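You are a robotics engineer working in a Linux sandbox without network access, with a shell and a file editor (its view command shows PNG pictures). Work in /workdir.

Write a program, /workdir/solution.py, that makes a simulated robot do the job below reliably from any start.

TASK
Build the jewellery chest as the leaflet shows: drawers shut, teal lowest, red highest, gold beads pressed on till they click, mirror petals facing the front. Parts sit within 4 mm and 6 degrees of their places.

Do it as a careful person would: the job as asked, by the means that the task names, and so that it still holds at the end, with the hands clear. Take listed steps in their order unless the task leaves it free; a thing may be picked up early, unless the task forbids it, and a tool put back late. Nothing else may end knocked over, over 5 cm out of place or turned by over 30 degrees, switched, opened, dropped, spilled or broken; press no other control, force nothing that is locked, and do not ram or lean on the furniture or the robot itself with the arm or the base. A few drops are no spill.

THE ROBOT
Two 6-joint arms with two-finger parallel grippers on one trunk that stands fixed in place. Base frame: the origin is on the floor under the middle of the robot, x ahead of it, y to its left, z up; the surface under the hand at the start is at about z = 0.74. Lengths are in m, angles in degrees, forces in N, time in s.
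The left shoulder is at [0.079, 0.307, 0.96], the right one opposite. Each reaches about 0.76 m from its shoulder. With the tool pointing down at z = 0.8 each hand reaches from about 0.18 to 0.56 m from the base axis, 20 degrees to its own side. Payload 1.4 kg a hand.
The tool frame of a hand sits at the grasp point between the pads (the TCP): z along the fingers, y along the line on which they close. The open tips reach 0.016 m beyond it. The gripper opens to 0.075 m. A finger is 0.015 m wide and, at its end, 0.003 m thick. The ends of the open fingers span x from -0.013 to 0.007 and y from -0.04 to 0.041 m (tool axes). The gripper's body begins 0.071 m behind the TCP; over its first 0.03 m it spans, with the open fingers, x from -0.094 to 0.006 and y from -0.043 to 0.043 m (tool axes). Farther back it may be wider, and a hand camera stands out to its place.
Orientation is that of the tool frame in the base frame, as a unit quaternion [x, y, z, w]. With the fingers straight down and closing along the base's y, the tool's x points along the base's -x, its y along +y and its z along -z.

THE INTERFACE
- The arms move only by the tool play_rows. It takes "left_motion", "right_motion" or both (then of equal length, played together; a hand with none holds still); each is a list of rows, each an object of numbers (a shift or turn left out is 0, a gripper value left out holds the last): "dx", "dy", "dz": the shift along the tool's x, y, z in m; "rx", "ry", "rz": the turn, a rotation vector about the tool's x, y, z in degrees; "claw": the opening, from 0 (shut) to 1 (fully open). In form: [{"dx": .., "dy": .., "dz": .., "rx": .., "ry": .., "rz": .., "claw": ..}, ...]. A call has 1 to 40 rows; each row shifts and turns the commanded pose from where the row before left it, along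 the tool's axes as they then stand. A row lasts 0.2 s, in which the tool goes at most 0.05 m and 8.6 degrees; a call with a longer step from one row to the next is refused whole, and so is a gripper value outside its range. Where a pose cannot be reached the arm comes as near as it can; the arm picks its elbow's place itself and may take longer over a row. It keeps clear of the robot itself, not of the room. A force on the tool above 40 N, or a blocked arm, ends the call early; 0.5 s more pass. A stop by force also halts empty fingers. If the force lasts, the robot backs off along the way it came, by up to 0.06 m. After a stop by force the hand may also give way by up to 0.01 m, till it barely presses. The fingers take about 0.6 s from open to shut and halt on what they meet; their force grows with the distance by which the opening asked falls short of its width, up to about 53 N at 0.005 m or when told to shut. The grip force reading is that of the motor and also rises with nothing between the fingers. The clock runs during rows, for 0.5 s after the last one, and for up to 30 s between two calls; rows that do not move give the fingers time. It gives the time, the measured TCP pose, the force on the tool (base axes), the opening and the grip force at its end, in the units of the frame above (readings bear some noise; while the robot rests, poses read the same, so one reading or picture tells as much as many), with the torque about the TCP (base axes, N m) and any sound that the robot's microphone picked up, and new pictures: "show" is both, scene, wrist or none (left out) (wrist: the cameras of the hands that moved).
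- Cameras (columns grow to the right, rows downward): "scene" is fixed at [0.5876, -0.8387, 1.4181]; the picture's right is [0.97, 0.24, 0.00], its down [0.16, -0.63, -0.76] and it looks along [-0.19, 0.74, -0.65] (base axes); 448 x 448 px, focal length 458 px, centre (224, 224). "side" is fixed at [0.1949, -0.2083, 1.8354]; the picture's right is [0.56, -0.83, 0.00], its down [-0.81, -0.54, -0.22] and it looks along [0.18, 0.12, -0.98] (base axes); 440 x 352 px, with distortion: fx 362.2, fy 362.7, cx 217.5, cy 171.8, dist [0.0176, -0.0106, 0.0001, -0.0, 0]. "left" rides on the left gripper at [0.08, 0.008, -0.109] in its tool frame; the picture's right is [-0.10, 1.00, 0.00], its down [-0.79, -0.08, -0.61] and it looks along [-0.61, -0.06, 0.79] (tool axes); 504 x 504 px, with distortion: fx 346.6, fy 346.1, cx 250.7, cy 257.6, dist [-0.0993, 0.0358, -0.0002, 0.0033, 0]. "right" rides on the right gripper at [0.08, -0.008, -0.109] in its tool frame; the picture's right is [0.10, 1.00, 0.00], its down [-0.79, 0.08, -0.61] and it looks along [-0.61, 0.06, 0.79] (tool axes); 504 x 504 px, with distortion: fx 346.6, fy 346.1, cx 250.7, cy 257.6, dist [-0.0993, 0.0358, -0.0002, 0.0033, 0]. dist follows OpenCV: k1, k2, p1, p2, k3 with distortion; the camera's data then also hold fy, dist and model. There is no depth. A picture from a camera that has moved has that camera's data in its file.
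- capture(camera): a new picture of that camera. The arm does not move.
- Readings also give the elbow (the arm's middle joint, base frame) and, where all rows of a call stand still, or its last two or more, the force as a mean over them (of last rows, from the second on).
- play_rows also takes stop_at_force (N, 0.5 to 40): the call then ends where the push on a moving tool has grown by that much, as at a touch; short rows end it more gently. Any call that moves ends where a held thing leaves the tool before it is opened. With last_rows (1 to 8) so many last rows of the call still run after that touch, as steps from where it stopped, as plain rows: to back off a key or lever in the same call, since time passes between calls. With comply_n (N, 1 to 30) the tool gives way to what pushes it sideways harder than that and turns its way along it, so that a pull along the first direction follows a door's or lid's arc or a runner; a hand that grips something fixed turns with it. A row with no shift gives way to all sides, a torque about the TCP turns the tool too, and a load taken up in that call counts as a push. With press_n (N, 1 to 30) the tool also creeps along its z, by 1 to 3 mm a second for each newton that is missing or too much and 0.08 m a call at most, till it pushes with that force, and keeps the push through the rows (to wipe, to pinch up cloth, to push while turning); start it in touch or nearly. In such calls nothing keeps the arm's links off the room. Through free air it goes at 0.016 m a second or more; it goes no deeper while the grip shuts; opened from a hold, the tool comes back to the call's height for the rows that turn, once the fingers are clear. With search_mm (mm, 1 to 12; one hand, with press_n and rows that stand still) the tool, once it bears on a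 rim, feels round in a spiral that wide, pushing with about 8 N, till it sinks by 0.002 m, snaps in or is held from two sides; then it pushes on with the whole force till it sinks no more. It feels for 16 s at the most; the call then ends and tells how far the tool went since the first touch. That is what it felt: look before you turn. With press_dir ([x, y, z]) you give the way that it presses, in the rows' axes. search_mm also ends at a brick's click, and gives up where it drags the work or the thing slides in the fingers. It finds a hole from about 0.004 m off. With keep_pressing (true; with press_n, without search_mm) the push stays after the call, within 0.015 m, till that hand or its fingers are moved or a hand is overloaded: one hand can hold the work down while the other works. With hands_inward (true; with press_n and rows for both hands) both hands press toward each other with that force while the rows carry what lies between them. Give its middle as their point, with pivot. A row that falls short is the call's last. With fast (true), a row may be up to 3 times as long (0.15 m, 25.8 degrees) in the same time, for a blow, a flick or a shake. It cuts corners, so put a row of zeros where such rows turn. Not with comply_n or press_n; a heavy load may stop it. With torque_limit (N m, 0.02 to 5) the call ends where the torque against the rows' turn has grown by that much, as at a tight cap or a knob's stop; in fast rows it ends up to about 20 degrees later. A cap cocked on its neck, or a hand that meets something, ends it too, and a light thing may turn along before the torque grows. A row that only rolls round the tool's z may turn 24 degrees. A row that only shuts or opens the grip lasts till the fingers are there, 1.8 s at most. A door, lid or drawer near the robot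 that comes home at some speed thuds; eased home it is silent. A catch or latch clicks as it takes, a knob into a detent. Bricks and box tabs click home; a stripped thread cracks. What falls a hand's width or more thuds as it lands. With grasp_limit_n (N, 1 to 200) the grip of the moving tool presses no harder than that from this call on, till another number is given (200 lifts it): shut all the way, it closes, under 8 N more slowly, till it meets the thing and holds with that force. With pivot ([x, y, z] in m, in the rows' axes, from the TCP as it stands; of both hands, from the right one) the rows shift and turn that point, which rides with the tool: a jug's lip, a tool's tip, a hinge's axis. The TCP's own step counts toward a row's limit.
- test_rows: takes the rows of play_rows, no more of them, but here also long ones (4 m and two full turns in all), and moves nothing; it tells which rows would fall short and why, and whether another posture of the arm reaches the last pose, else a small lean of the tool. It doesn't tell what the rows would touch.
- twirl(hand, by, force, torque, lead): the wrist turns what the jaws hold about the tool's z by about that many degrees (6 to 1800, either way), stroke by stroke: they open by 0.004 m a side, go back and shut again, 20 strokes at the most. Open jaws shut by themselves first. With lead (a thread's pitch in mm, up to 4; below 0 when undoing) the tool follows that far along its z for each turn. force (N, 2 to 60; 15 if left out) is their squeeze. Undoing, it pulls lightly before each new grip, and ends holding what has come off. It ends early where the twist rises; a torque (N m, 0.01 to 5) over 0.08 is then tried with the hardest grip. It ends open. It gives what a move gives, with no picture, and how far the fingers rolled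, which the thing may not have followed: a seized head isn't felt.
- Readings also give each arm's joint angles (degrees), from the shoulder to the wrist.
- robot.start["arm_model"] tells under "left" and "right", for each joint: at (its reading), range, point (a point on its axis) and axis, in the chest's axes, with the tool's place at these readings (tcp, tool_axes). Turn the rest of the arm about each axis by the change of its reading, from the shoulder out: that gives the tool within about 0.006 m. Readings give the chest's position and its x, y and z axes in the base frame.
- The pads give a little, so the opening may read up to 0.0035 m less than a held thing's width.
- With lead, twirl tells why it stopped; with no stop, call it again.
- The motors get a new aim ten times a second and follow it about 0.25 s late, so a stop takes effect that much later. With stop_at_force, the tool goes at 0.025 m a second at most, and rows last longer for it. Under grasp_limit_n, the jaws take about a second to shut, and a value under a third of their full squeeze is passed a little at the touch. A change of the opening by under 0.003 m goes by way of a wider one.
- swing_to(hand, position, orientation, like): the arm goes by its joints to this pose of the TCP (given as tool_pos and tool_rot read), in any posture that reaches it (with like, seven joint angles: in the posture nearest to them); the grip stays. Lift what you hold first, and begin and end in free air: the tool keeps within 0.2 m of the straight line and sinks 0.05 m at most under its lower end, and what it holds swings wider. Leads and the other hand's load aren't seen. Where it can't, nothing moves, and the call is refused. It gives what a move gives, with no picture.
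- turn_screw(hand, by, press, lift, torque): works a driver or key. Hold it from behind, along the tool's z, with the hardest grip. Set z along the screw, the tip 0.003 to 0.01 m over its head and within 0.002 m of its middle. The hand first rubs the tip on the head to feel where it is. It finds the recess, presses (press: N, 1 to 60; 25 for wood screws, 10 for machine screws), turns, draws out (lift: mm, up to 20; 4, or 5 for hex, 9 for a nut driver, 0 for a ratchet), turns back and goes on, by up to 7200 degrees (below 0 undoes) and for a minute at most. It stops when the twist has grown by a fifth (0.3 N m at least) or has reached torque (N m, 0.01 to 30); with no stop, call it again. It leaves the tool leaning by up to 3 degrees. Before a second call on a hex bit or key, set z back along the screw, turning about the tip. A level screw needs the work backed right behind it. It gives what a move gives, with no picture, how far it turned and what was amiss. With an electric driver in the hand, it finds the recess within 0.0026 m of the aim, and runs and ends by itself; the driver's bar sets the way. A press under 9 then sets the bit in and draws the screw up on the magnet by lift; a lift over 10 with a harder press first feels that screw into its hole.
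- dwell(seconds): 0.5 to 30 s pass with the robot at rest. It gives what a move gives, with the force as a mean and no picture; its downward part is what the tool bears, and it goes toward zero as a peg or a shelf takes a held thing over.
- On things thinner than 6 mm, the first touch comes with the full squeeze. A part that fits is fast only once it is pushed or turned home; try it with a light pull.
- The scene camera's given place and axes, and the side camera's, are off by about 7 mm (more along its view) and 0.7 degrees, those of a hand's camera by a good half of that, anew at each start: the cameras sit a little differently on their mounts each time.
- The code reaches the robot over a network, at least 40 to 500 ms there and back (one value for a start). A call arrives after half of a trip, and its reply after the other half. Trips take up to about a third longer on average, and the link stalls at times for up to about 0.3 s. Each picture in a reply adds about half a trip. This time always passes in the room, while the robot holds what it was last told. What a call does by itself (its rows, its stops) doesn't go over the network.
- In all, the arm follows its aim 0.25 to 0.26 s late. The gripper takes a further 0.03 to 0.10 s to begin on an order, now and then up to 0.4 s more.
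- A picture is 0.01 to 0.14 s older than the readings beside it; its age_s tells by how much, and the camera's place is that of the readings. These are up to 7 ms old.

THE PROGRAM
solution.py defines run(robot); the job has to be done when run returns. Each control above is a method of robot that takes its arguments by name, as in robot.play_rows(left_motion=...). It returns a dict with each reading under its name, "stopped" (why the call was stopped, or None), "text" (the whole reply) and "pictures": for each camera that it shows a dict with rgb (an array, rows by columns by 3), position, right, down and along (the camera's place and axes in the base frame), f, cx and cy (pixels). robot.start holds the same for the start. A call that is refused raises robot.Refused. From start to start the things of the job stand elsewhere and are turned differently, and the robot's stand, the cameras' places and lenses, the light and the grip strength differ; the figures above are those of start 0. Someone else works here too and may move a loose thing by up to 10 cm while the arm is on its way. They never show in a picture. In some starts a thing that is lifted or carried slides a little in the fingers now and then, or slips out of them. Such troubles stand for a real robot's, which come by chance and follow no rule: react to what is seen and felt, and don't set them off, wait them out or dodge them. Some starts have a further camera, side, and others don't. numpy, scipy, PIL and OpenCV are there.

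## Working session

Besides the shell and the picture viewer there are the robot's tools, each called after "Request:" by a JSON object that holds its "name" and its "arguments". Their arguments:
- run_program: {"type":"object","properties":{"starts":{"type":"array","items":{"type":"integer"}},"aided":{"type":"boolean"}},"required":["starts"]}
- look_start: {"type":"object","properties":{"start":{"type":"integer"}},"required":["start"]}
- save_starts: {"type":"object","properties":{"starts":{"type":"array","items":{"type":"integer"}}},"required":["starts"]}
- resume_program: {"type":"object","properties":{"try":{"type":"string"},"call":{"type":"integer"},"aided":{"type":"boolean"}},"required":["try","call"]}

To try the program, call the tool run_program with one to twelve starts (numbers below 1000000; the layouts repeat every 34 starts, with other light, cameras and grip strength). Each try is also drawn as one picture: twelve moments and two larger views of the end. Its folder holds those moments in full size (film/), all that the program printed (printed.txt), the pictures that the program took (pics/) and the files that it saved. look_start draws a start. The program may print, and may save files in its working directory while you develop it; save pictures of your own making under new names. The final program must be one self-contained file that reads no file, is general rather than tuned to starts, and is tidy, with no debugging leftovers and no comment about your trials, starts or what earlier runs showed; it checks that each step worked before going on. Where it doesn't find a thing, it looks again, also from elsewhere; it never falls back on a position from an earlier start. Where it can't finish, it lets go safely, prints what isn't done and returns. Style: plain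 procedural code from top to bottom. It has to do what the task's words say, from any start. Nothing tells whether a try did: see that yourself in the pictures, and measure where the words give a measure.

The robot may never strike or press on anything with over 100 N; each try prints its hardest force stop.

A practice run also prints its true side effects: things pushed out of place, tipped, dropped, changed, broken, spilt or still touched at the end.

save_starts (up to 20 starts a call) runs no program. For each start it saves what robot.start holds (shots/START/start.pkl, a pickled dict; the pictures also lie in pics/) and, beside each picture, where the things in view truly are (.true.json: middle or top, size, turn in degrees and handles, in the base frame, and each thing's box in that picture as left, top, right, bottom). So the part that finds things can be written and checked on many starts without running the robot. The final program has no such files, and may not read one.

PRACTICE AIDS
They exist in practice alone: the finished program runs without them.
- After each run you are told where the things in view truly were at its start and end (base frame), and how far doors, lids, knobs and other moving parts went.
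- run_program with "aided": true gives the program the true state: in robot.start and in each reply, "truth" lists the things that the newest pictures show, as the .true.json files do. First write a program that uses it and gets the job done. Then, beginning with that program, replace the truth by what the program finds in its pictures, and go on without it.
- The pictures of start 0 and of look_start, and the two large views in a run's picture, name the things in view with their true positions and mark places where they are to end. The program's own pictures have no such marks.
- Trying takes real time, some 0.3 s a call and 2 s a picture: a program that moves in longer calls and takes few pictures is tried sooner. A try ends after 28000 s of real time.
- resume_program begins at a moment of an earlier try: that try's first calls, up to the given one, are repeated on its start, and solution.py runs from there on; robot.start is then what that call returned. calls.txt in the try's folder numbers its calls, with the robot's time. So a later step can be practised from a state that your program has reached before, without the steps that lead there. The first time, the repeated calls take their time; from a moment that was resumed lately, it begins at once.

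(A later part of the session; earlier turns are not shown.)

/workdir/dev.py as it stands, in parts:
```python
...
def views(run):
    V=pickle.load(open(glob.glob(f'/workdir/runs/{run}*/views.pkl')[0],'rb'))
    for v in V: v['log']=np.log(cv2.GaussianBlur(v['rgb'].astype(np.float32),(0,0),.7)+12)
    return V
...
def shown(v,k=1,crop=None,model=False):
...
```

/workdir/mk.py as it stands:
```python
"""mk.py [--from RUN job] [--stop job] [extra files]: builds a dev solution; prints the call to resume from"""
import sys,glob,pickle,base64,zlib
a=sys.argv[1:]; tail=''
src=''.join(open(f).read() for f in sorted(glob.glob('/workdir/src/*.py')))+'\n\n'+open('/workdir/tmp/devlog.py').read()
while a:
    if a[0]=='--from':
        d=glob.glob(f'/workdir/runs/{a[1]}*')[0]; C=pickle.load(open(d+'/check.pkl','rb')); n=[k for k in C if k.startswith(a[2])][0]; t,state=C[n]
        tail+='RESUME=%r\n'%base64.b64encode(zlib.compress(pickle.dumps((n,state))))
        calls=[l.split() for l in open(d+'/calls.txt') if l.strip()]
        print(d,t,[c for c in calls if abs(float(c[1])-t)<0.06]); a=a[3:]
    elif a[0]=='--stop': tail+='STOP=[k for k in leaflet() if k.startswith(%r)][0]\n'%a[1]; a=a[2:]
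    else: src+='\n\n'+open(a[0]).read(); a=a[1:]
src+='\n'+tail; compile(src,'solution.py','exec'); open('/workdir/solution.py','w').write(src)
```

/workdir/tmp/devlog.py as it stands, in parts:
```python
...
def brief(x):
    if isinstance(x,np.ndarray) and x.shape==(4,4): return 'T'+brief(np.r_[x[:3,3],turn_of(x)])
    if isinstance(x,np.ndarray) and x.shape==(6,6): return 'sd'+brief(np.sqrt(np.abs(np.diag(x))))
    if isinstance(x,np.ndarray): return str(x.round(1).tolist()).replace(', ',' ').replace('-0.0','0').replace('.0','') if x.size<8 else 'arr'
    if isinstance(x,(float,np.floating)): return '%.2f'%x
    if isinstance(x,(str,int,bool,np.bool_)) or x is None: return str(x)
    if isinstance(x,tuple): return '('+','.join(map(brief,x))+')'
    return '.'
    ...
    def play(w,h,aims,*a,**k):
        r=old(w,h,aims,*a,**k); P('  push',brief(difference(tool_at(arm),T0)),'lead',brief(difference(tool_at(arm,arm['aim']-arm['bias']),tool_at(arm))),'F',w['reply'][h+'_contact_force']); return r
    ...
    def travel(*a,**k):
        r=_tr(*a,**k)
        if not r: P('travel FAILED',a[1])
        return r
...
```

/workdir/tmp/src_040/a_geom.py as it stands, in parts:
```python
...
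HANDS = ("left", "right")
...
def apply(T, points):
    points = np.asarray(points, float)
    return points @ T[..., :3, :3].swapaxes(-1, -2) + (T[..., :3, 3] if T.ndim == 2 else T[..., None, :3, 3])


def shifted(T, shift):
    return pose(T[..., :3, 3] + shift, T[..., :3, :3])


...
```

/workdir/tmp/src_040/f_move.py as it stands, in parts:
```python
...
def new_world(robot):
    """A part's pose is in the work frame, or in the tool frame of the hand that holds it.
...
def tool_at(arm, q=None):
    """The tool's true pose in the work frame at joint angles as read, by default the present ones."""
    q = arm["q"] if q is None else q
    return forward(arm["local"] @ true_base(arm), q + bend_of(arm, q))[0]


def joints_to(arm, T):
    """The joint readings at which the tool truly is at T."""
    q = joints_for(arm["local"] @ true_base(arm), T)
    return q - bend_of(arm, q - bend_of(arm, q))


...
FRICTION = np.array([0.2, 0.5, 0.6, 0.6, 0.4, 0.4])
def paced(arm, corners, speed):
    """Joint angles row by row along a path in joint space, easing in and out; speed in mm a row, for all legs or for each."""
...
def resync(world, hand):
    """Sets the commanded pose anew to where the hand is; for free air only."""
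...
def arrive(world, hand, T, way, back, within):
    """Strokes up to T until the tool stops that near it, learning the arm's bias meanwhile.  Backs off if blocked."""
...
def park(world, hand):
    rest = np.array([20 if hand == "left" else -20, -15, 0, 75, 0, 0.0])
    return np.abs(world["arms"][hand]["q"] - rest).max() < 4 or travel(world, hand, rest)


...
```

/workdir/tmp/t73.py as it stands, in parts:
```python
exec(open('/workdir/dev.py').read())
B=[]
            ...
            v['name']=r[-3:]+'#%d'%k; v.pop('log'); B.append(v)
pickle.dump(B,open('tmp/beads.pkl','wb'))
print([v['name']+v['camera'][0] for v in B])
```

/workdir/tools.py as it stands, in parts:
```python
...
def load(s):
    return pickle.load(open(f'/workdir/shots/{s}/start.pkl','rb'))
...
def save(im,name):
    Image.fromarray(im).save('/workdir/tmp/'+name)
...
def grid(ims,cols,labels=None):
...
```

View /workdir/tmp/b1.png

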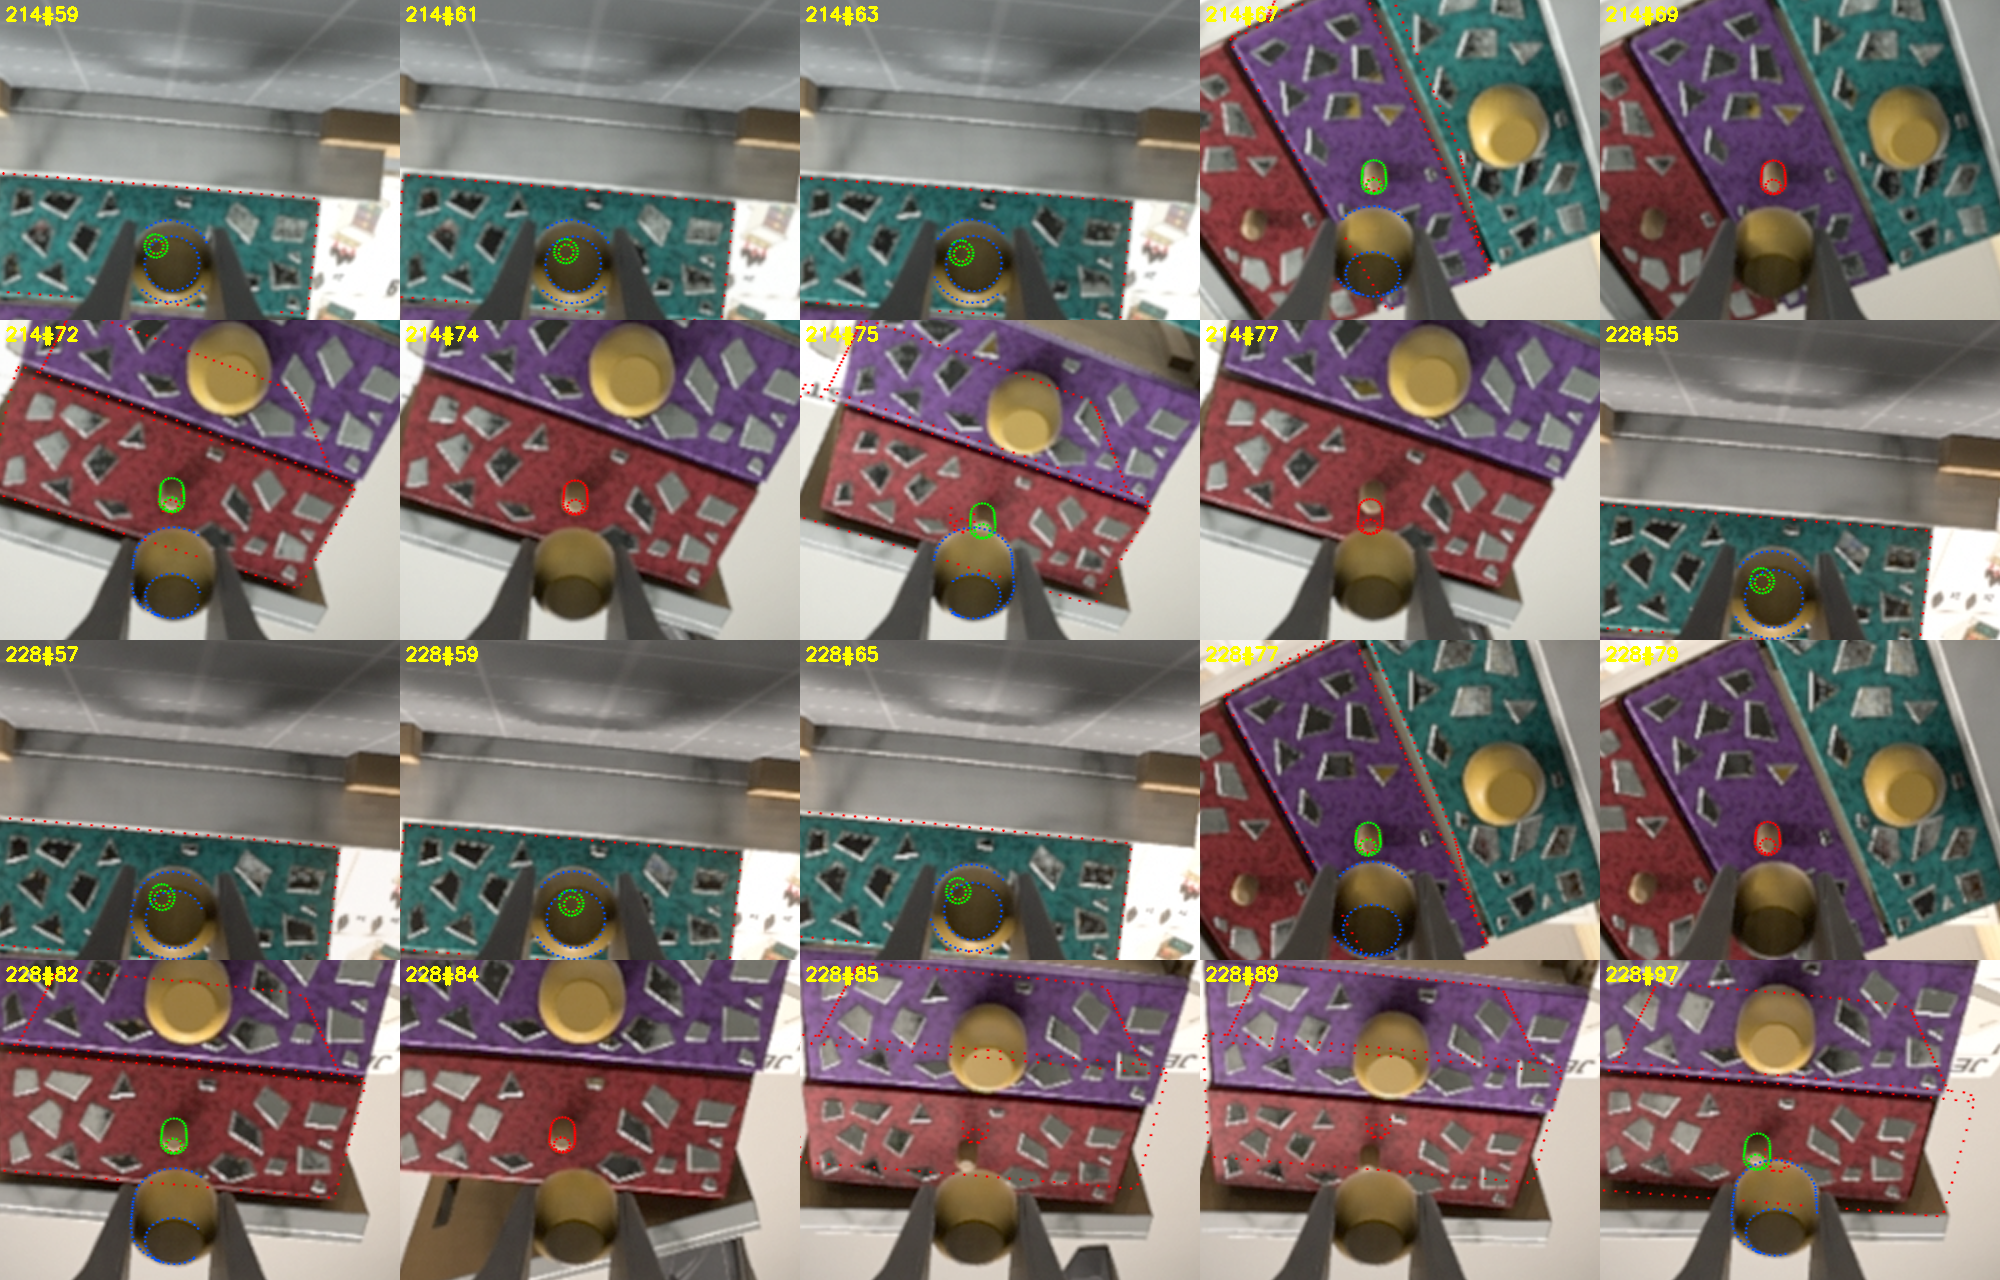

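```bash
cd /workdir; cat > tmp/t75.py <<'E'
exec(open('/workdir/dev.py').read())
B={v['name']:v for v in pickle.load(open('tmp/beads.pkl','rb'))}; ims=[]
for n in sys.argv[1:]:
    v=B[n]; v['log']=np.log(cv2.GaussianBlur(v['rgb'].astype(np.float32),(0,0),.7)+12)
    im=shown(v,1,(0,0,504,400)).copy(); cv2.putText(im,v['name'],(5,20),0,.6,(255,255,0),2); ims.append(im)
save(grid(ims,4),'b1.png')
E
python tmp/t75.py 228#83 228#86 228#88 228#91 228#98 228#101 214#73 214#76; W=140 ./lg 040_start228 "===== third bead" 70
```

```text
1271 ===== third bead
1271 plan third bead 1.4s [('right', 0, 0, 12, 0.0, 0.0, -1.0, 17)] 
1271 > pick third bead
 1284 look#81 r  [-0.5 -0.6 0.4 0.2 0.2 0]
 1284 fit 81 bead [-0.7 -0.7 -0.1 0 0 0] 0.77
  1292 claw right 0.00 -> 16.40
1294 > put third bead T[-49 0 110.5 0 -90 0]
 1310 > take_aim third bead T[-49 0 110.5 0 -90 0]
  1310 look#82 r UNPLACED None
  1310 fit 82 red [0.3 -2.5 -0.4 0 -0.2 -0.3] 0.70
  1310 fit 82 peg [0 0 0.1 0 0 0] 0.94
  1316 look#83 l  [-0.2 1.4 0.1 -0.2 0 0.1]
  1316 fit 83 red [0.8 0 0.8 -0.1 0.2 0.3] 0.87
  1316 fit 82 bead [0.1 -0.6 -0.1 0 0 0] 0.85
  1316 fit 83 bead [-2.4 -0.2 -0.9 0 0 0] 1.00
 1316 > steady left T[-58.8 0.7 112 0 90 0]
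  1319 claw left 0.00 -> 0.10
  1326 shove 25.00
  1326   push [-1.4 -0.6 -5.2 0 0 -0.2] lead [1.3 -0.2 1.3 0.1 -0.4 0.5] F [1.8, -0.7, 0.1]
  1327   push [-0.8 -1 -10.2 0.1 -0.2 0.2] lead [1.3 0.5 1.1 0 -0.3 0.2] F [-3.4, 0.5, -0.1]
  1329   push [0.1 -1.1 -13.4 -0.1 -0.2 0.2] lead [-0.2 1.4 -9.1 0.6 0.7 0.1] F [-2.1, 1.4, 3.0]
  1330   push [-0.3 -1.5 -13.5 0 -0.1 0.2] lead [0.1 2.2 -12.3 0.5 0.7 0] F [1.2, 0.3, 4.2]
  1330   push [-0.2 -1 -13.5 -0.2 -0.4 0.2] lead [-0.1 2.4 -15.8 0.7 1 -0.1] F [0.0, -0.1, 6.1]
  1331   push [0.3 -0.6 -14 -0.1 -0.4 0.3] lead [-0.6 2.5 -18.9 0.7 1.2 -0.3] F [1.2, 0.3, 5.3]
  1332   push [0.6 -0.5 -15.9 -0.1 -0.3 0.1] lead [-1.2 2.7 -21.1 0.7 1.3 -0.1] F [1.0, -0.7, 6.9]
  1333   push [0.6 -0.3 -16.1 -0.3 -0.7 0] lead [-1.8 2.8 -26.3 1 1.9 -0.1] F [0.4, 0.0, 10.1]
 1333 look#84 r UNPLACED None
 1333 fit 84 peg [0 -2.2 0.1 0 0 0] 0.94
 1338 > peck third bead T[-49 0 110.5 0 -90 0] arr
  1340 stroke r [4.4 0.9 1.1 0 -0.1 0]  tip [4.4 0.9 1.1]
  1340 > rub right [1 0 0] -3
  1342 pecked [-3 2.3 0.7 -0.2 -0.1 -0.2]
 1342 > drive third bead T[-49 0 110.5 0 -90 0] 0
  1342 shove 10.97
  1343   push [0.1 0.2 -0.3 -0.2 -0.1 -0.5] lead [6.8 0.4 -2.8 -0.7 0.4 0.7] F [-6.3, -2.9, 1.6]
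  1344   push [0.7 -0.1 -0.1 -0.3 -0.1 -0.3] lead [9.8 0.4 -2.8 -0.4 0.4 0.7] F [-6.1, -1.6, 1.9]
  1345   push [2.6 0.5 0.1 -0.2 -0.2 -0.4] lead [12 -0.3 -3.1 -0.4 0.5 0.9] F [-9.1, -2.6, 2.8]
  1346   push [6.2 1.1 1.5 0.1 -0.3 -0.4] lead [13.6 -1.3 -4.6 -0.6 0.7 1.1] F [-9.5, -1.1, 2.4]
  1347   push [8.6 1.9 2.4 0.2 -0.4 -0.3] lead [13.8 -2.6 -6.1 -0.7 1 1.2] F [-9.2, -3.1, 2.8]
  1348   push [11.4 2.8 0.9 -0.4 0 0.7] lead [12.3 -4.3 -5.7 -0.3 0.8 0.2] F [-7.7, -1.9, 2.2]
  1348 > rub right [1 0 0] 0
  1351 shove 8.00
  1352   push [-0.6 0.7 -0.2 -0.2 0 0] lead [7.5 -0.2 -3 -0.7 0.3 0.2] F [-5.4, -3.3, 2.0]
  1353   push [0 0.9 -0.3 -0.3 0 0] lead [9.8 -0.8 -2.8 -0.4 0.3 0.2] F [-9.2, -3.8, 3.0]
  1354   push [1.2 1.3 -0.2 -0.4 0 -0.1] lead [12.7 -1.8 -2.8 -0.2 0.3 0.3] F [-9.8, -3.5, 2.9]
  1355   push [3 1.9 1 -0.2 -0.2 -0.3] lead [15.5 -3.1 -4 -0.3 0.5 0.5] F [-10.2, -3.0, 3.1]
  1356   push [3.7 1.6 0.9 -0.2 -0.1 -0.2] lead [16.6 -3.6 -4.4 -0.1 0.5 0.6] F [-11.0, -3.5, 3.2]
  1356 > rub right [1 0 0] 0
  1359 shove 8.00
  1360   push [-0.6 1.1 0.5 -0.2 0.1 -0.2] lead [7.6 -0.6 -3.7 -0.6 0.1 0.4] F [-5.7, -2.5, 1.0]
  1361   push [-0.4 1 0.1 -0.7 0 0.1] lead [10.2 -1.1 -3.5 0 0.2 0.2] F [-8.6, -3.3, 2.3]
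  1362   push [0.7 1.1 0.6 -0.6 -0.2 -0.2] lead [12.8 -1.8 -4.1 0.1 0.4 0.5] F [-10.7, -3.2, 4.8]
  1362   push [1.2 1.3 1 -0.4 -0.2 -0.1] lead [13.3 -2.5 -4.8 0.2 0.5 0.4] F [-8.7, -1.7, 1.7]
  1364   push [3.6 1.7 2 -0.1 -0.3 -0.2] lead [14.9 -3.6 -6.3 0.1 0.7 0.5] F [-9.9, -3.4, 3.4]
  1364   push [5 2.2 2.4 0.1 -0.4 0.1] lead [14.8 -4.8 -7.6 -0.1 0.9 0.3] F [-11.2, -3.5, 4.5]
  1365   push [6.4 1.7 3.3 0.4 -0.7 0.2] lead [14.7 -5.3 -9.5 -0.4 1.4 0.2] F [-10.1, -2.1, 4.5]
  1366   push [8.6 2.4 4.5 1.3 -0.6 0.1] lead [13.8 -6.7 -12.1 -1.4 1.6 0.2] F [-10.3, -1.3, 5.4]
  1366 > rub right [1 0 0] 0
 1369 < drive False 
 1378 > take_aim third bead T[-49 0 110.5 0 -90 0]
  1378 look#85 r UNPLACED None
  1378 fit 85 red [4.9 0.9 -0.3 0 -0.1 0.2] 0.42
  1384 look#86 l  [-0.7 1 0 -0.1 0.1 0]
  1384 fit 86 red [30.1 1 -0.6 -0.2 0.5 0.2] 0.26
  1388 look#87 l  [-0.8 0.7 -0.1 -0.1 0.1 0.1]
  1388 fit 87 red [29.5 1.1 -0.5 -0.2 0.4 0.3] 0.30
  1392 look#88 l  [-0.6 -0.9 0.1 -0.2 0.1 -0.3]
  1392 fit 88 red [29.6 0.6 1 0.3 -0.7 -0.1] 0.42
 1395 > take_aim third bead T[-49 0 110.5 0 -90 0]
  1395 look#89 r UNPLACED None
```

View /workdir/tmp/b1.png

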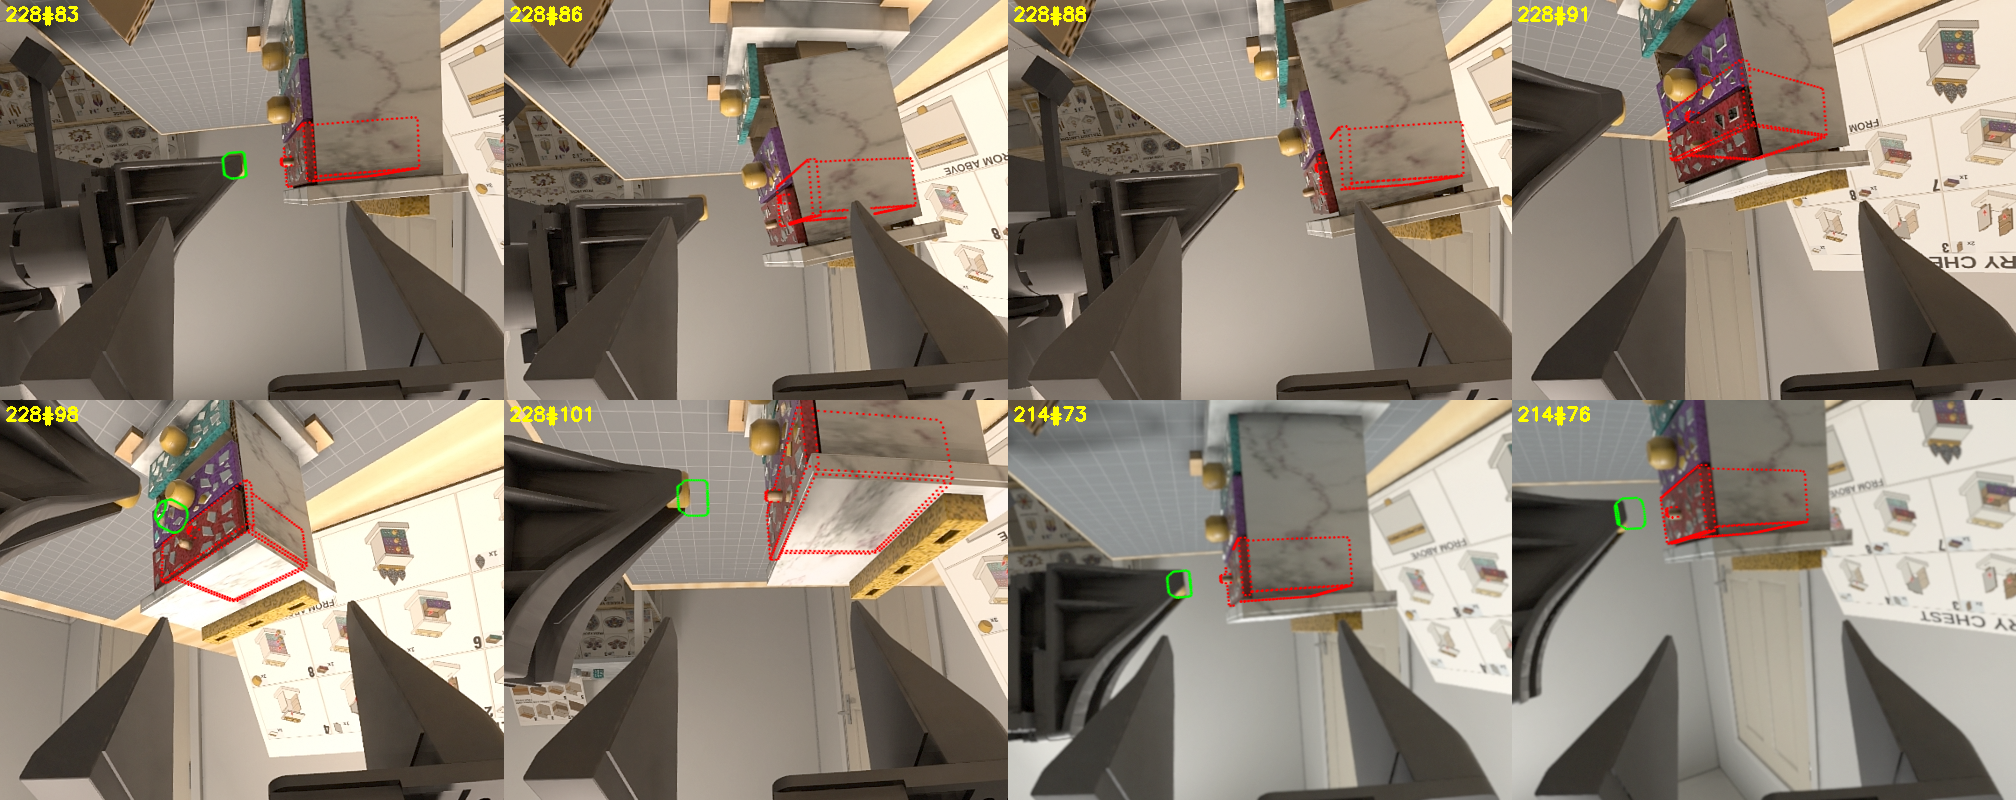

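```bash
cd /workdir; cat > tmp/beadstat2.py <<'E'
import sys,glob,re
for d in sorted(sum([glob.glob(f'runs/{r}*') for r in sys.argv[1:]],[])):
    on=False; out=''; drv=False
    for l in open(d+'/log.txt'):
        p=l.split()
        if len(p)<2: continue
        if p[1]=='=====':
            on='bead' in l; drv=False
            if on: out+='\n  '+p[2][:3]+':'
        elif on:
            if '> take_aim' in l: out+=' |'; drv=False
            elif 'tip' in l and p[1]=='stroke': out+=' t(%s)'%l.split('tip [')[1].strip()[:-1]
            elif p[1]=='pecked': v=l.split('[')[1].split(); out+=' =(%.1f %s %s)'%(float(v[0])+9.5,v[1],v[2])
            elif '> rub' in l: out+='r'
            elif '> drive' in l: out+=' D'; drv=True
            elif '> seat' in l: drv=False
            elif p[1]=='push' and drv: out+=' %s/%.0f'%(l.split('[')[1].split()[0],-float(l.split('F [')[1].split(',')[0]))
            elif 'snap' in l: out+=' SNAP'
            elif 'pop' in l: out+=' POP'
            elif '> press' in l: out+=' PRESS'
    print(d[5:],out)
E
python tmp/beadstat2.py 039 040 | cut -c1-520
```

```text
039_start174 
  fir: | SNAP t(7.4 0.2 -0.3) =(7.4 0.2 -0.2) D
  sec: | t(2.7 -0.6 -0.3)r t(7.7 0.4 0.3) =(7.7 0 0.4) D SNAP 1.3/5
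  thi: | t(8.4 0.1 0.4) =(8.4 0.1 0.4) D SNAP 2.6/3 PRESS
039_start182 
  fir: | t(-0.8 2.6 -2.4)r SNAP t(6.3 -0.2 -0.2) =(6.3 -0.3 -0.3) D
  sec: | t(2.1 1 1.4)r t(2 1.3 1.2)r t(2.2 1 0.2)r t(2.3 0.6 1)r =(2.7 1.9 -1.1) | t(3.7 1.3 4.3)r t(8.5 -0.6 -0.8) =(8.5 -0.2 -0.4) D SNAP 1.3/2
  thi: | t(3.9 2.4 0.8)r =(7.0 4.8 0) | t(2.6 3.4 0.8)r =(11.0 3.1 -4.4) | t(9.7 0 -0.4) =(9.7 0.1 -0.4) D 5.5/1 10/2r SNAP 1.5/4
039_start187 
  fir: | t(8.5 -0.7 0.2) =(8.5 -0.8 0.3) D SNAP 1.4/5
  sec: | t(3.5 0.9 -0.7)r t(3.9 -0.6 -1.3)r t(4.6 -0.5 -0.5)r t(4.4 -0.2 0.3)r =(5.3 1.4 0.1) | t(3.8 0.7 0)r t(3.7 0.5 -0.3)r t(4.3 -0.7 0.5)r t(4.3 0.3 0.5)r =(5.1 1.6 -2) | t(7.9 -0.5 -0.7) =(7.9 -0.5 -0.6) D 0.8/5 2/8 3.4/9 4.5/10 6.5/11 7.4/13 8.5/14 9.3/12 14.7/10r -1.2/5 -0.8/7 -0.3/12r -0.9/6 -0.1/9 0.3/10 0.5/11r | SNAP t(8.9 0.2 1.7) =(8.9 0.2 1.6) D
  thi: | t(2.4 1.3 1.4)r =(5.8 2.5 1.8) | t(8.1 -0.3 0.9) =(8.1 -0.3 1) D SNAP 1.8/1
039_start197 
  fir: | t(1.7 -1.9 -5.6)r t(7.2 -1 0.8) =(7.2 -1.2 0.9) D 1.4/2 SNAP 2.4/6
  sec: | SNAP t(7.7 -1.1 0) =(7.7 -1.1 0) D
  thi: | SNAP t(8.2 0.1 -0.1) =(8.2 0.1 -0.1) D
040_start204 
  fir: | t(6.4 -0.3 -0.7) =(6.4 -0.3 -0.6) D SNAP 1.5/7
  sec: | SNAP t(8.3 -0.5 0.2) =(8.3 -0.5 0.2) D
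  thi: | t(8.2 0.6 0.4) =(8.2 0.6 0.3) D SNAP 1.4/5
040_start210 
  fir: | t(5.6 -0.2 -1)r SNAP =(11.7 -0.7 0.3) D
  sec: | t(2 -0.4 -3.5)r =(8.4 -1.4 -7.4) | t(9.1 0.1 0.2) =(9.1 0.1 0.2) D SNAP 2.3/4
  thi: | SNAP t(8.5 -0.2 0.9) =(8.5 -0.2 0.9) D
040_start214 
  fir: | t(0.7 2 -3.7)r t(0.7 0.6 -2)r t(0.7 0.1 0)r t(0.7 0.7 -1.2)r =(1.0 2 -5.9) | t(1 1.4 -3.7)r =(8.5 1.8 -3.7) | t(4.2 2 -2.1)r t(4.4 -0.5 -0.5)r t(8.2 -0.4 1) =(8.2 0.7 0.2) D 2.5/3 SNAP 3.3/2
  sec: | t(2.3 0.5 0.7)r SNAP t(8.7 -0.6 -0.1) =(8.7 -0.6 -0.1) D
  thi: | t(6 0.2 -0.8) =(6.0 0.1 -0.8) D 1.1/5 3/8 5.4/8 6.6/9 8.5/9 15/12r -1.1/8 -0.4/9 0.4/12 1.2/10 2.7/13 3.9/14 4.9/14 5.4/12r -1.5/7 -1.3/8 -0.7/12r | t(8.8 -0.5 -0.4) =(8.8 -0.5 -0.4) D 5.2/0 9.8/2r SNAP 1.6/3
040_start228 
  fir: | t(4.9 -0.4 -1.4)r =(9.7 0.1 -0.6) D 0.3/6 0.4/5 0.6/8 1.2/9 1.7/13r -1.4/5 -1.3/5 -1.2/7 -0.6/11r -1.1/7 -0.6/6 -0.2/11r | t(5.6 0.9 -0.5)r =(6.0 1.8 -4.3) | t(7.7 -0.8 0.3) =(7.7 -0.8 0.3) D 0.5/2 0.9/6 1.4/7 1.9/10 2.3/10 2.5/12r -1.8/5 -1.4/6 -1.1/8 -0.7/8 -0.4/12r -1.5/6 -1.3/7 -1.1/9 -0.9/8 -0.2/14 -0.3/11r | t(5 0.4 -1.4)r t(8.9 -0.5 0.9) =(8.9 -0.4 1.2) D 2.3/2 SNAP 3.5/2
  sec: | t(8.1 0.3 0.9) =(8.1 0.3 0.9) D 1.8/2 SNAP 3.7/4
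  thi: | t(4.4 0.9 1.1)r =(6.5 2.3 0.7) D 0.1/6 0.7/6 2.6/9 6.2/10 8.6/9 11.4/8r -0.6/5 0/9 1.2/10 3/10 3.7/11r -0.6/6 -0.4/9 0.7/11 1.2/9 3.6/10 5/11 6.4/10 8.6/10r | | | t(9.2 0.2 -0.7) =(9.2 0.2 -0.7) D 4.9/-1 10.5/1r 4.4/-0 8.8/3r 1.6/4 2.9/7 7.2/8 9/9r | t(8 -0.5 0) =(8.0 -0.5 0) D 3.4/3 4.2/4 5.8/5 10/8r 0.5/4 1.5/7 3.2/9 6.6/9 9.1/10r -0.6/4 -0.3/8 0.4/9 2.6/11 3.9/13 4.3/10r | t(7.7 0.1 -0.2) =(7.7 0.1 -0.2) D 4.1/1 8.2/1 SNAP 9.7/2
```

```bash
cd /workdir; for r in "040_start214:===== first bead" "039_start197:===== first bead" "040_start210:===== second bead"; do echo "## $r"; awk -v p="${r#*:}" '$0~p{on=1} on' runs/${r%%:*}/log.txt | awk '/> put/{on=1} on' | grep 'stroke\|aim\|pecked\|snap' | head -19 | cut -c1-95; done; python - <<'E'
exec(open('/workdir/dev.py').read())
for v in pickle.load(open('tmp/beads.pkl','rb')):
    if v['name'] in('214#59','210#67','204#59','204#63','204#68','214#67','214#72','228#82','228#55'):
        a=v['state']['arms']['right']; T=tool_at(a); print(v['name'],a['q'].round(0),'dq/10mm',joints_to(a,shifted(T,10*X))-joints_to(a,T),'bias',a['bias'])
E
```

```text
## 040_start214:===== first bead
 785 stroke r [0.1 1.4 1.5 0 0.2 0] 
 785 > take_aim first bead T[-49 0 38.5 0 -90 0]
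 793 stroke r [0.4 1.3 0.7 0.3 -0.1 -0.2] 
 795 stroke r [0.7 0.2 0 0 0.2 0.1] 
  797 stroke r [0.8 1.8 -3.4 -0.8 1.3 0.9]  tip [0.7 2 -3.7]
  801 stroke r [0.8 0.5 -1.8 -1.1 0.9 0.6]  tip [0.7 0.6 -2]
  806 stroke r [0.8 0 0.4 -0.9 1.3 0.7]  tip [0.7 0.1 0]
  811 stroke r [0.7 0.5 -1 -1 0.9 1]  tip [0.7 0.7 -1.2]
  814 pecked [-8.5 2 -5.9 -1.8 2.4 1.7]
 818 stroke r [0 -1.8 2.9 0.2 0.1 0.2] 
 820 stroke r [0.2 0.6 0.3 -0.3 -0.2 -0.4] 
 820 > take_aim first bead T[-49 0 38.5 0 -90 0]
 826 stroke r [0.2 -1.1 -0.3 0.1 0.4 0] 
  828 stroke r [1.1 1.3 -3.4 -1.1 0.9 0.9]  tip [1 1.4 -3.7]
  831 pecked [-1 1.8 -3.7 -0.4 1.1 0.9]
 836 stroke r [0 -0.1 -0.6 0.1 -0.3 -0.1] 
 836 > take_aim first bead T[-49 0 38.5 0 -90 0]
 843 stroke r [-0.6 -0.3 0.2 0.2 -0.1 0.1] 
  845 stroke r [4.2 1.8 -1.8 -0.7 0.9 0.8]  tip [4.2 2 -2.1]
## 039_start197:===== first bead
 1017 stroke r [4.8 5.4 3.8 0.6 -0.6 -0.3] 
 1019 stroke r [-0.6 -1.7 -1.6 0 0.1 0.2] 
 1019 > take_aim first bead T[-49 0 38.5 0 -90 0]
 1028 stroke r [-0.7 0 0.6 0.2 -0.1 0.1] 
  1030 stroke r [1.8 -2 -5.2 -1.2 1.3 0.7]  tip [1.7 -1.9 -5.6]
  1035 stroke r [7.3 -1.1 1 -0.6 0.6 0.3]  tip [7.2 -1 0.8]
  1035 pecked [-2.3 -1.2 0.9 -0.6 0.6 0.3]
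  1037 !! None ['heard: snap']
 1058 stroke r [-3.8 5.5 -1.1 0.5 0.8 0] 
 1060 stroke r [-0.1 -0.5 1.4 -0.1 -0.5 0] 
  1062 stroke r [-2.4 2 -0.5 0.2 0.5 0.1] 
  1065 stroke r [1.4 -1.8 -0.8 -0.1 -0.3 -0.1] 
  1068 stroke r [0.3 -0.8 0.7 -0.3 -0.2 0] 
 1084 stroke r [4.2 5.5 3.6 0.6 0 0] 
 1086 stroke r [1.7 -0.8 0.2 -0.2 -0.3 0.1] 
 1086 > take_aim second bead T[-49 0 74.5 -127.3 0 127.3]
  1101 stroke l [-2.4 1 -6.4 0.2 -0.1 0.1] 
  1104 stroke l [0 -0.8 -0.5 0.2 0.1 -0.2] 
 1113 stroke r [-0.2 0.2 0.2 0.3 -0.4 0.1] 
## 040_start210:===== second bead
 923 stroke r [1.5 4.5 1 0.5 -0.4 0.2] 
 925 stroke r [0.8 -0.2 0.3 0.3 0.2 0.2] 
 925 > take_aim second bead T[-49 0 74.5 119.3 -15.7 -119.3]
  940 stroke l [-4.1 4.8 -3.6 0.8 1 0.4] 
  942 stroke l [-0.7 -0.3 2 0 -0.1 -0.1] 
 952 stroke r [-1.9 -1.1 0.2 -0.2 -0.1 -0.1] 
 954 stroke r [0.9 0.1 0.8 0.3 0.1 0] 
 955 stroke r [0.2 0.2 -0.3 -0.1 -0.1 0] 
  957 stroke r [2 -0.5 -3.3 -0.9 0.6 0.6]  tip [2 -0.4 -3.5]
  960 pecked [-1.1 -1.4 -7.4 -1 1.7 0.7]
 967 stroke r [-0.6 -0.2 -0.9 -0.2 0 0.2] 
 967 > take_aim second bead T[-49 0 74.5 119.3 -15.7 -119.3]
  986 stroke l [1.2 -1.1 -0.3 0.2 0 0] 
 994 stroke r [1.1 -0.3 -0.4 0 -0.1 0] 
 996 stroke r [-0.8 1.1 1.1 0.2 0.2 0] 
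 998 stroke r [-0.1 -1.7 0.5 0 -0.2 -0.1] 
 1000 stroke r [-0.7 -0.4 -0.3 -0.1 -0.1 0.1] 
  1002 stroke r [9.1 0.1 0.2 0.1 0 0.1]  tip [9.1 0.1 0.2]
  1002 pecked [-0.4 0.1 0.2 0.1 0 0.1]
204#59 [ 34.  26.  62. -55. -28.  18.] dq/10mm [-1.2   0.87 -1.91  0.64  0.97 -0.81] bias [-0.05 -0.34  0.55 -0.67 -0.08  0.28]
204#63 [ 48.  39.  59. -80. -55. -30.] dq/10mm [-1.48  0.53 -1.57  0.23  1.39 -0.96] bias [ 0.22 -0.42  0.59 -0.62 -0.35  0.39]
204#68 [ 38.  17.  69. -70. -35.  11.] dq/10mm [-1.42  1.07 -1.8   0.37  1.33 -0.61] bias [-0.01 -0.31  0.5  -0.72 -0.04  0.18]
210#67 [ 46.  20.  67. -53. -46.  15.] dq/10mm [-1.67  1.06 -1.47 -0.57  1.39 -1.35] bias [ 0.14  0.16  0.08  0.16 -0.22  0.38]
214#59 [ 49.  41.  23. -24. -43.  29.] dq/10mm [-1.02  0.99 -1.85  0.29  0.77 -0.87] bias [ 0.07  0.03 -0.25  0.21 -0.46  0.57]
214#67 [ 57.  61.  22. -83. -60. -59.] dq/10mm [-1.14  0.48 -1.6   1.05  1.14 -0.07] bias [ 0.18 -0.08  0.49 -0.51 -0.58  0.04]
214#72 [ 55.  47.  32. -79. -57. -14.] dq/10mm [-1.15  0.61 -1.66  0.98  1.15 -0.06] bias [ 0.13 -0.46  0.46 -0.05 -0.55 -0.03]
228#55 [ 58.  41.  21. -17. -46.  41.] dq/10mm [-1.18  0.79 -1.31 -0.42  0.78 -1.27] bias [ 0.06  0.12  0.13  0.36 -0.1   0.24]
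228#82 [ 64.  47.  33. -82. -63.   3.] dq/10mm [-1.31  0.48 -1.23  0.62  1.31 -0.13] bias [ 0.19 -0.34  0.25  0.15 -0.18  0.27]
```

```bash
cd /workdir; python - <<'E'
exec(open('/workdir/dev.py').read())
seen=set()
for r in ('040_start204','040_start214'):
  for k,v in enumerate(views(r)):
    for n,p in v['state']['parts'].items():
        if p['holder']==v['camera'] and p['kind']!='bead' and (r,n) not in seen:
            seen.add((r,n)); print((v['camera'],v['state']['arms'][v['camera']]['q'].round().astype(int).tolist()),n)
E
cat > tmp/x40.py <<'E'
def run(robot):
    world=new_world(robot); out=open('x.txt','w')
    for h in HANDS: resync(world,h); park(world,h)
    arm=world['arms']['right']; hand='right'
    def tip(T): return apply(tool_at(arm),12*Z)-apply(T,12*Z)
    def lead_of(T,way): 
        a,b=joints_to(arm,shifted(T,np.outer([-8,0],way))); return FRICTION*np.where(b-a>-0.02,1,-1)
    for q,way,up in (([49,41,23,-24,-43,29],X,130),([46,20,67,-53,-46,15],X,110),([64,47,33,-82,-63,3],X,90),([34,26,62,-55,-28,18],X,130),([40,20,20,30,-20,10],-Z,60),([45,25,35,-30,-40,30],-Z,40)):
        T=shifted(tool_at(arm,np.array(q,float)),up*Z); T[2,3]=max(T[2,3],190)
        print('posture',joints_to(arm,T).round(),travel(world,hand,joints_to(arm,shifted(T,-22*way)),0),file=out)
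        arrive(world,hand,shifted(T,-22*way),way,6,3); lead=lead_of(T,way)
        for rep in range(3):
            for mode in 'ABC':
                arrive(world,hand,shifted(T,-6*way),way,8,1.2); res=[tip(T)]
                if mode=='A':
                    start,end=joints_to(arm,shifted(T,np.outer([-6,9.2],way)))
                    drawn=paced(arm,np.array([arm['aim'],start+arm['bias']-1.8*lead]),14)
                    forth=np.linspace(start,end,4)+arm['bias']+lead
                    play(world,hand,np.vstack([drawn,drawn[-1]])); res.append(tip(T))
                    play(world,hand,forth[:2]); res.append(tip(T))
                if mode=='B':
                    for xs in ([-4,-2,0],[2]):
                        play(world,hand,joints_to(arm,shifted(T,np.outer(xs,way)))+arm['bias']+lead); res.append(tip(T))
                if mode=='C':
                    c=np.zeros(3)
                    for x in (-4,-2,0,2):
                        play(world,hand,[joints_to(arm,shifted(T,x*way+c))+arm['bias']+lead]); res.append(tip(T)); c-=0.8*(tip(T)-x*way)
                print(mode,*[brief(r) for r in res],file=out,flush=True)
E
python mk.py tmp/x40.py
```

```text
('right', [26, 31, -6, 34, -11, 22]) first side panel
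('right', [22, 11, 59, -56, -20, 4]) second side panel
('right', [7, 52, -40, 67, 47, -81]) back panel
('left', [-61, 63, -8, -50, 45, 94]) top
('left', [-60, 45, 14, -15, 32, -55]) teal drawer
('right', [33, 4, 49, 2, -18, 26]) purple drawer
('right', [33, -1, 47, 9, -18, 27]) red drawer
('right', [15, 26, -11, 44, -6, 12]) first short petal
('right', [24, 32, -20, 48, -10, 20]) second short petal
('right', [7, 43, -38, 75, 47, -81]) tall petal
('left', [-31, 51, -40, 49, 16, -24]) first side panel
('right', [41, 31, 26, -39, -41, 12]) second side panel
('left', [-37, 44, -17, 5, 33, -17]) back panel
('right', [52, 53, 14, -67, -54, -89]) top
('right', [48, 35, 12, 13, -29, 40]) teal drawer
('right', [48, 32, 9, 20, -29, 40]) purple drawer
('right', [49, 28, 8, 24, -30, 41]) red drawer
('left', [-21, 51, -31, 13, -64, 38]) first short petal
('left', [-13, 47, -28, 26, -70, 51]) second short petal
('left', [-17, 48, -31, 22, -67, 44]) tall petal
```

Request:
{"name": "run_program", "arguments": {"starts": [17,18], "aided": true}}

```text
start 17: the program ran to its end; ended at 291 s after 225 calls; force stops 0; side effects: none; picture: runs/041_start17/film.png
truly, at the start (base frame, m): chest side panel middle [0.53, 0.131, 0.816], turned 0.0 degrees; chest side panel middle [0.53, 0.189, 0.816], turned 0.0 degrees; chest back panel middle [0.53, 0.251, 0.816], turned 0.0 degrees; marble chest top middle [0.361, 0.359, 0.759], turned -53.0 degrees; teal chest drawer middle [0.403, -0.165, 0.765], turned -90.0 degrees; purple chest drawer middle [0.533, -0.165, 0.765], turned -90.0 degrees; red chest drawer middle [0.533, -0.295, 0.765], turned -90.0 degrees; tall crest petal middle [0.391, 0.134, 0.791], turned 0.0 degrees; short crest petal middle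 [0.39, 0.192, 0.779], turned 0.0 degrees; short crest petal middle [0.39, 0.25, 0.779], turned 0.0 degrees; gold drawer bead middle [0.41, -0.267, 0.755], turned 120.0 degrees; gold drawer bead middle [0.395, -0.315, 0.755], turned -90.0 degrees; gold drawer bead middle [0.395, -0.365, 0.755], turned -90.0 degrees; grey project board middle [0.455, 0.0, 0.753], turned -90.0 degrees; marble chest plinth middle [0.503, 0.0, 0.759], turned -90.0 degrees
truly, at the end (base frame, m): chest side panel middle [0.53, 0.131, 0.816], turned 0.0 degrees; chest side panel middle [0.53, 0.189, 0.816], turned 0.0 degrees; chest back panel middle [0.53, 0.251, 0.816], turned 0.0 degrees; marble chest top middle [0.361, 0.359, 0.759], turned -53.0 degrees; teal chest drawer middle [0.403, -0.165, 0.765], turned -90.0 degrees; purple chest drawer middle [0.533, -0.165, 0.765], turned -90.0 degrees; red chest drawer middle [0.533, -0.295, 0.765], turned -90.0 degrees; tall crest petal middle [0.391, 0.134, 0.791], turned 0.0 degrees; short crest petal middle [0.39, 0.192, 0.779], turned 0.0 degrees; short crest petal middle [0.39, 0.25, 0.779], turned 0.0 degrees; gold drawer bead middle [0.41, -0.267, 0.755], turned 120.0 degrees; gold drawer bead middle [0.395, -0.315, 0.755], turned -90.0 degrees; gold drawer bead middle [0.395, -0.365, 0.755], turned -90.0 degrees; marble chest plinth middle [0.503, 0.0, 0.759], turned -90.0 degrees; grey project board middle [0.455, 0.0, 0.753], turned -90.0 degrees; chest leaflet middle [0.766, -0.049, 0.873], turned -96.0 degrees

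start 18: the program ran to its end; ended at 359 s after 222 calls; force stops 0; side effects: none; picture: runs/041_start18/film.png
truly, at the start (base frame, m): chest side panel middle [0.53, 0.131, 0.816], turned 0.0 degrees; chest side panel middle [0.53, 0.189, 0.816], turned 0.0 degrees; chest back panel middle [0.53, 0.251, 0.816], turned 0.0 degrees; marble chest top middle [0.521, 0.436, 0.758], turned -164.0 degrees; teal chest drawer middle [0.403, -0.165, 0.765], turned -90.0 degrees; purple chest drawer middle [0.533, -0.165, 0.765], turned -90.0 degrees; red chest drawer middle [0.533, -0.295, 0.765], turned -90.0 degrees; tall crest petal middle [0.391, 0.134, 0.791], turned 0.0 degrees; short crest petal middle [0.39, 0.192, 0.779], turned 0.0 degrees; short crest petal middle [0.39, 0.25, 0.779], turned 0.0 degrees; gold drawer bead middle [0.382, -0.271, 0.755], turned -57.0 degrees; gold drawer bead middle [0.395, -0.315, 0.755], turned -90.0 degrees; gold drawer bead middle [0.395, -0.365, 0.755], turned -90.0 degrees; grey project board middle [0.455, 0.0, 0.753], turned -90.0 degrees; marble chest plinth middle [0.503, 0.0, 0.759], turned -90.0 degrees; chest leaflet middle [0.733, -0.054, 0.873], turned -90.0 degrees
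truly, at the end (base frame, m): chest side panel middle [0.53, 0.131, 0.816], turned 0.0 degrees; chest side panel middle [0.53, 0.189, 0.816], turned 0.0 degrees; chest back panel middle [0.53, 0.251, 0.816], turned 0.0 degrees; marble chest top middle [0.521, 0.436, 0.758], turned -164.0 degrees; teal chest drawer middle [0.403, -0.165, 0.765], turned -90.0 degrees; purple chest drawer middle [0.533, -0.165, 0.765], turned -90.0 degrees; red chest drawer middle [0.533, -0.295, 0.765], turned -90.0 degrees; tall crest petal middle [0.391, 0.134, 0.791], turned 0.0 degrees; short crest petal middle [0.39, 0.192, 0.779], turned 0.0 degrees; short crest petal middle [0.39, 0.25, 0.779], turned 0.0 degrees; gold drawer bead middle [0.382, -0.271, 0.755], turned -57.0 degrees; gold drawer bead middle [0.395, -0.315, 0.755], turned -90.0 degrees; gold drawer bead middle [0.395, -0.365, 0.755], turned -90.0 degrees; marble chest plinth middle [0.503, 0.0, 0.759], turned -90.0 degrees; grey project board middle [0.455, 0.0, 0.753], turned -90.0 degrees; chest leaflet middle [0.733, -0.054, 0.873], turned -90.0 degrees
```

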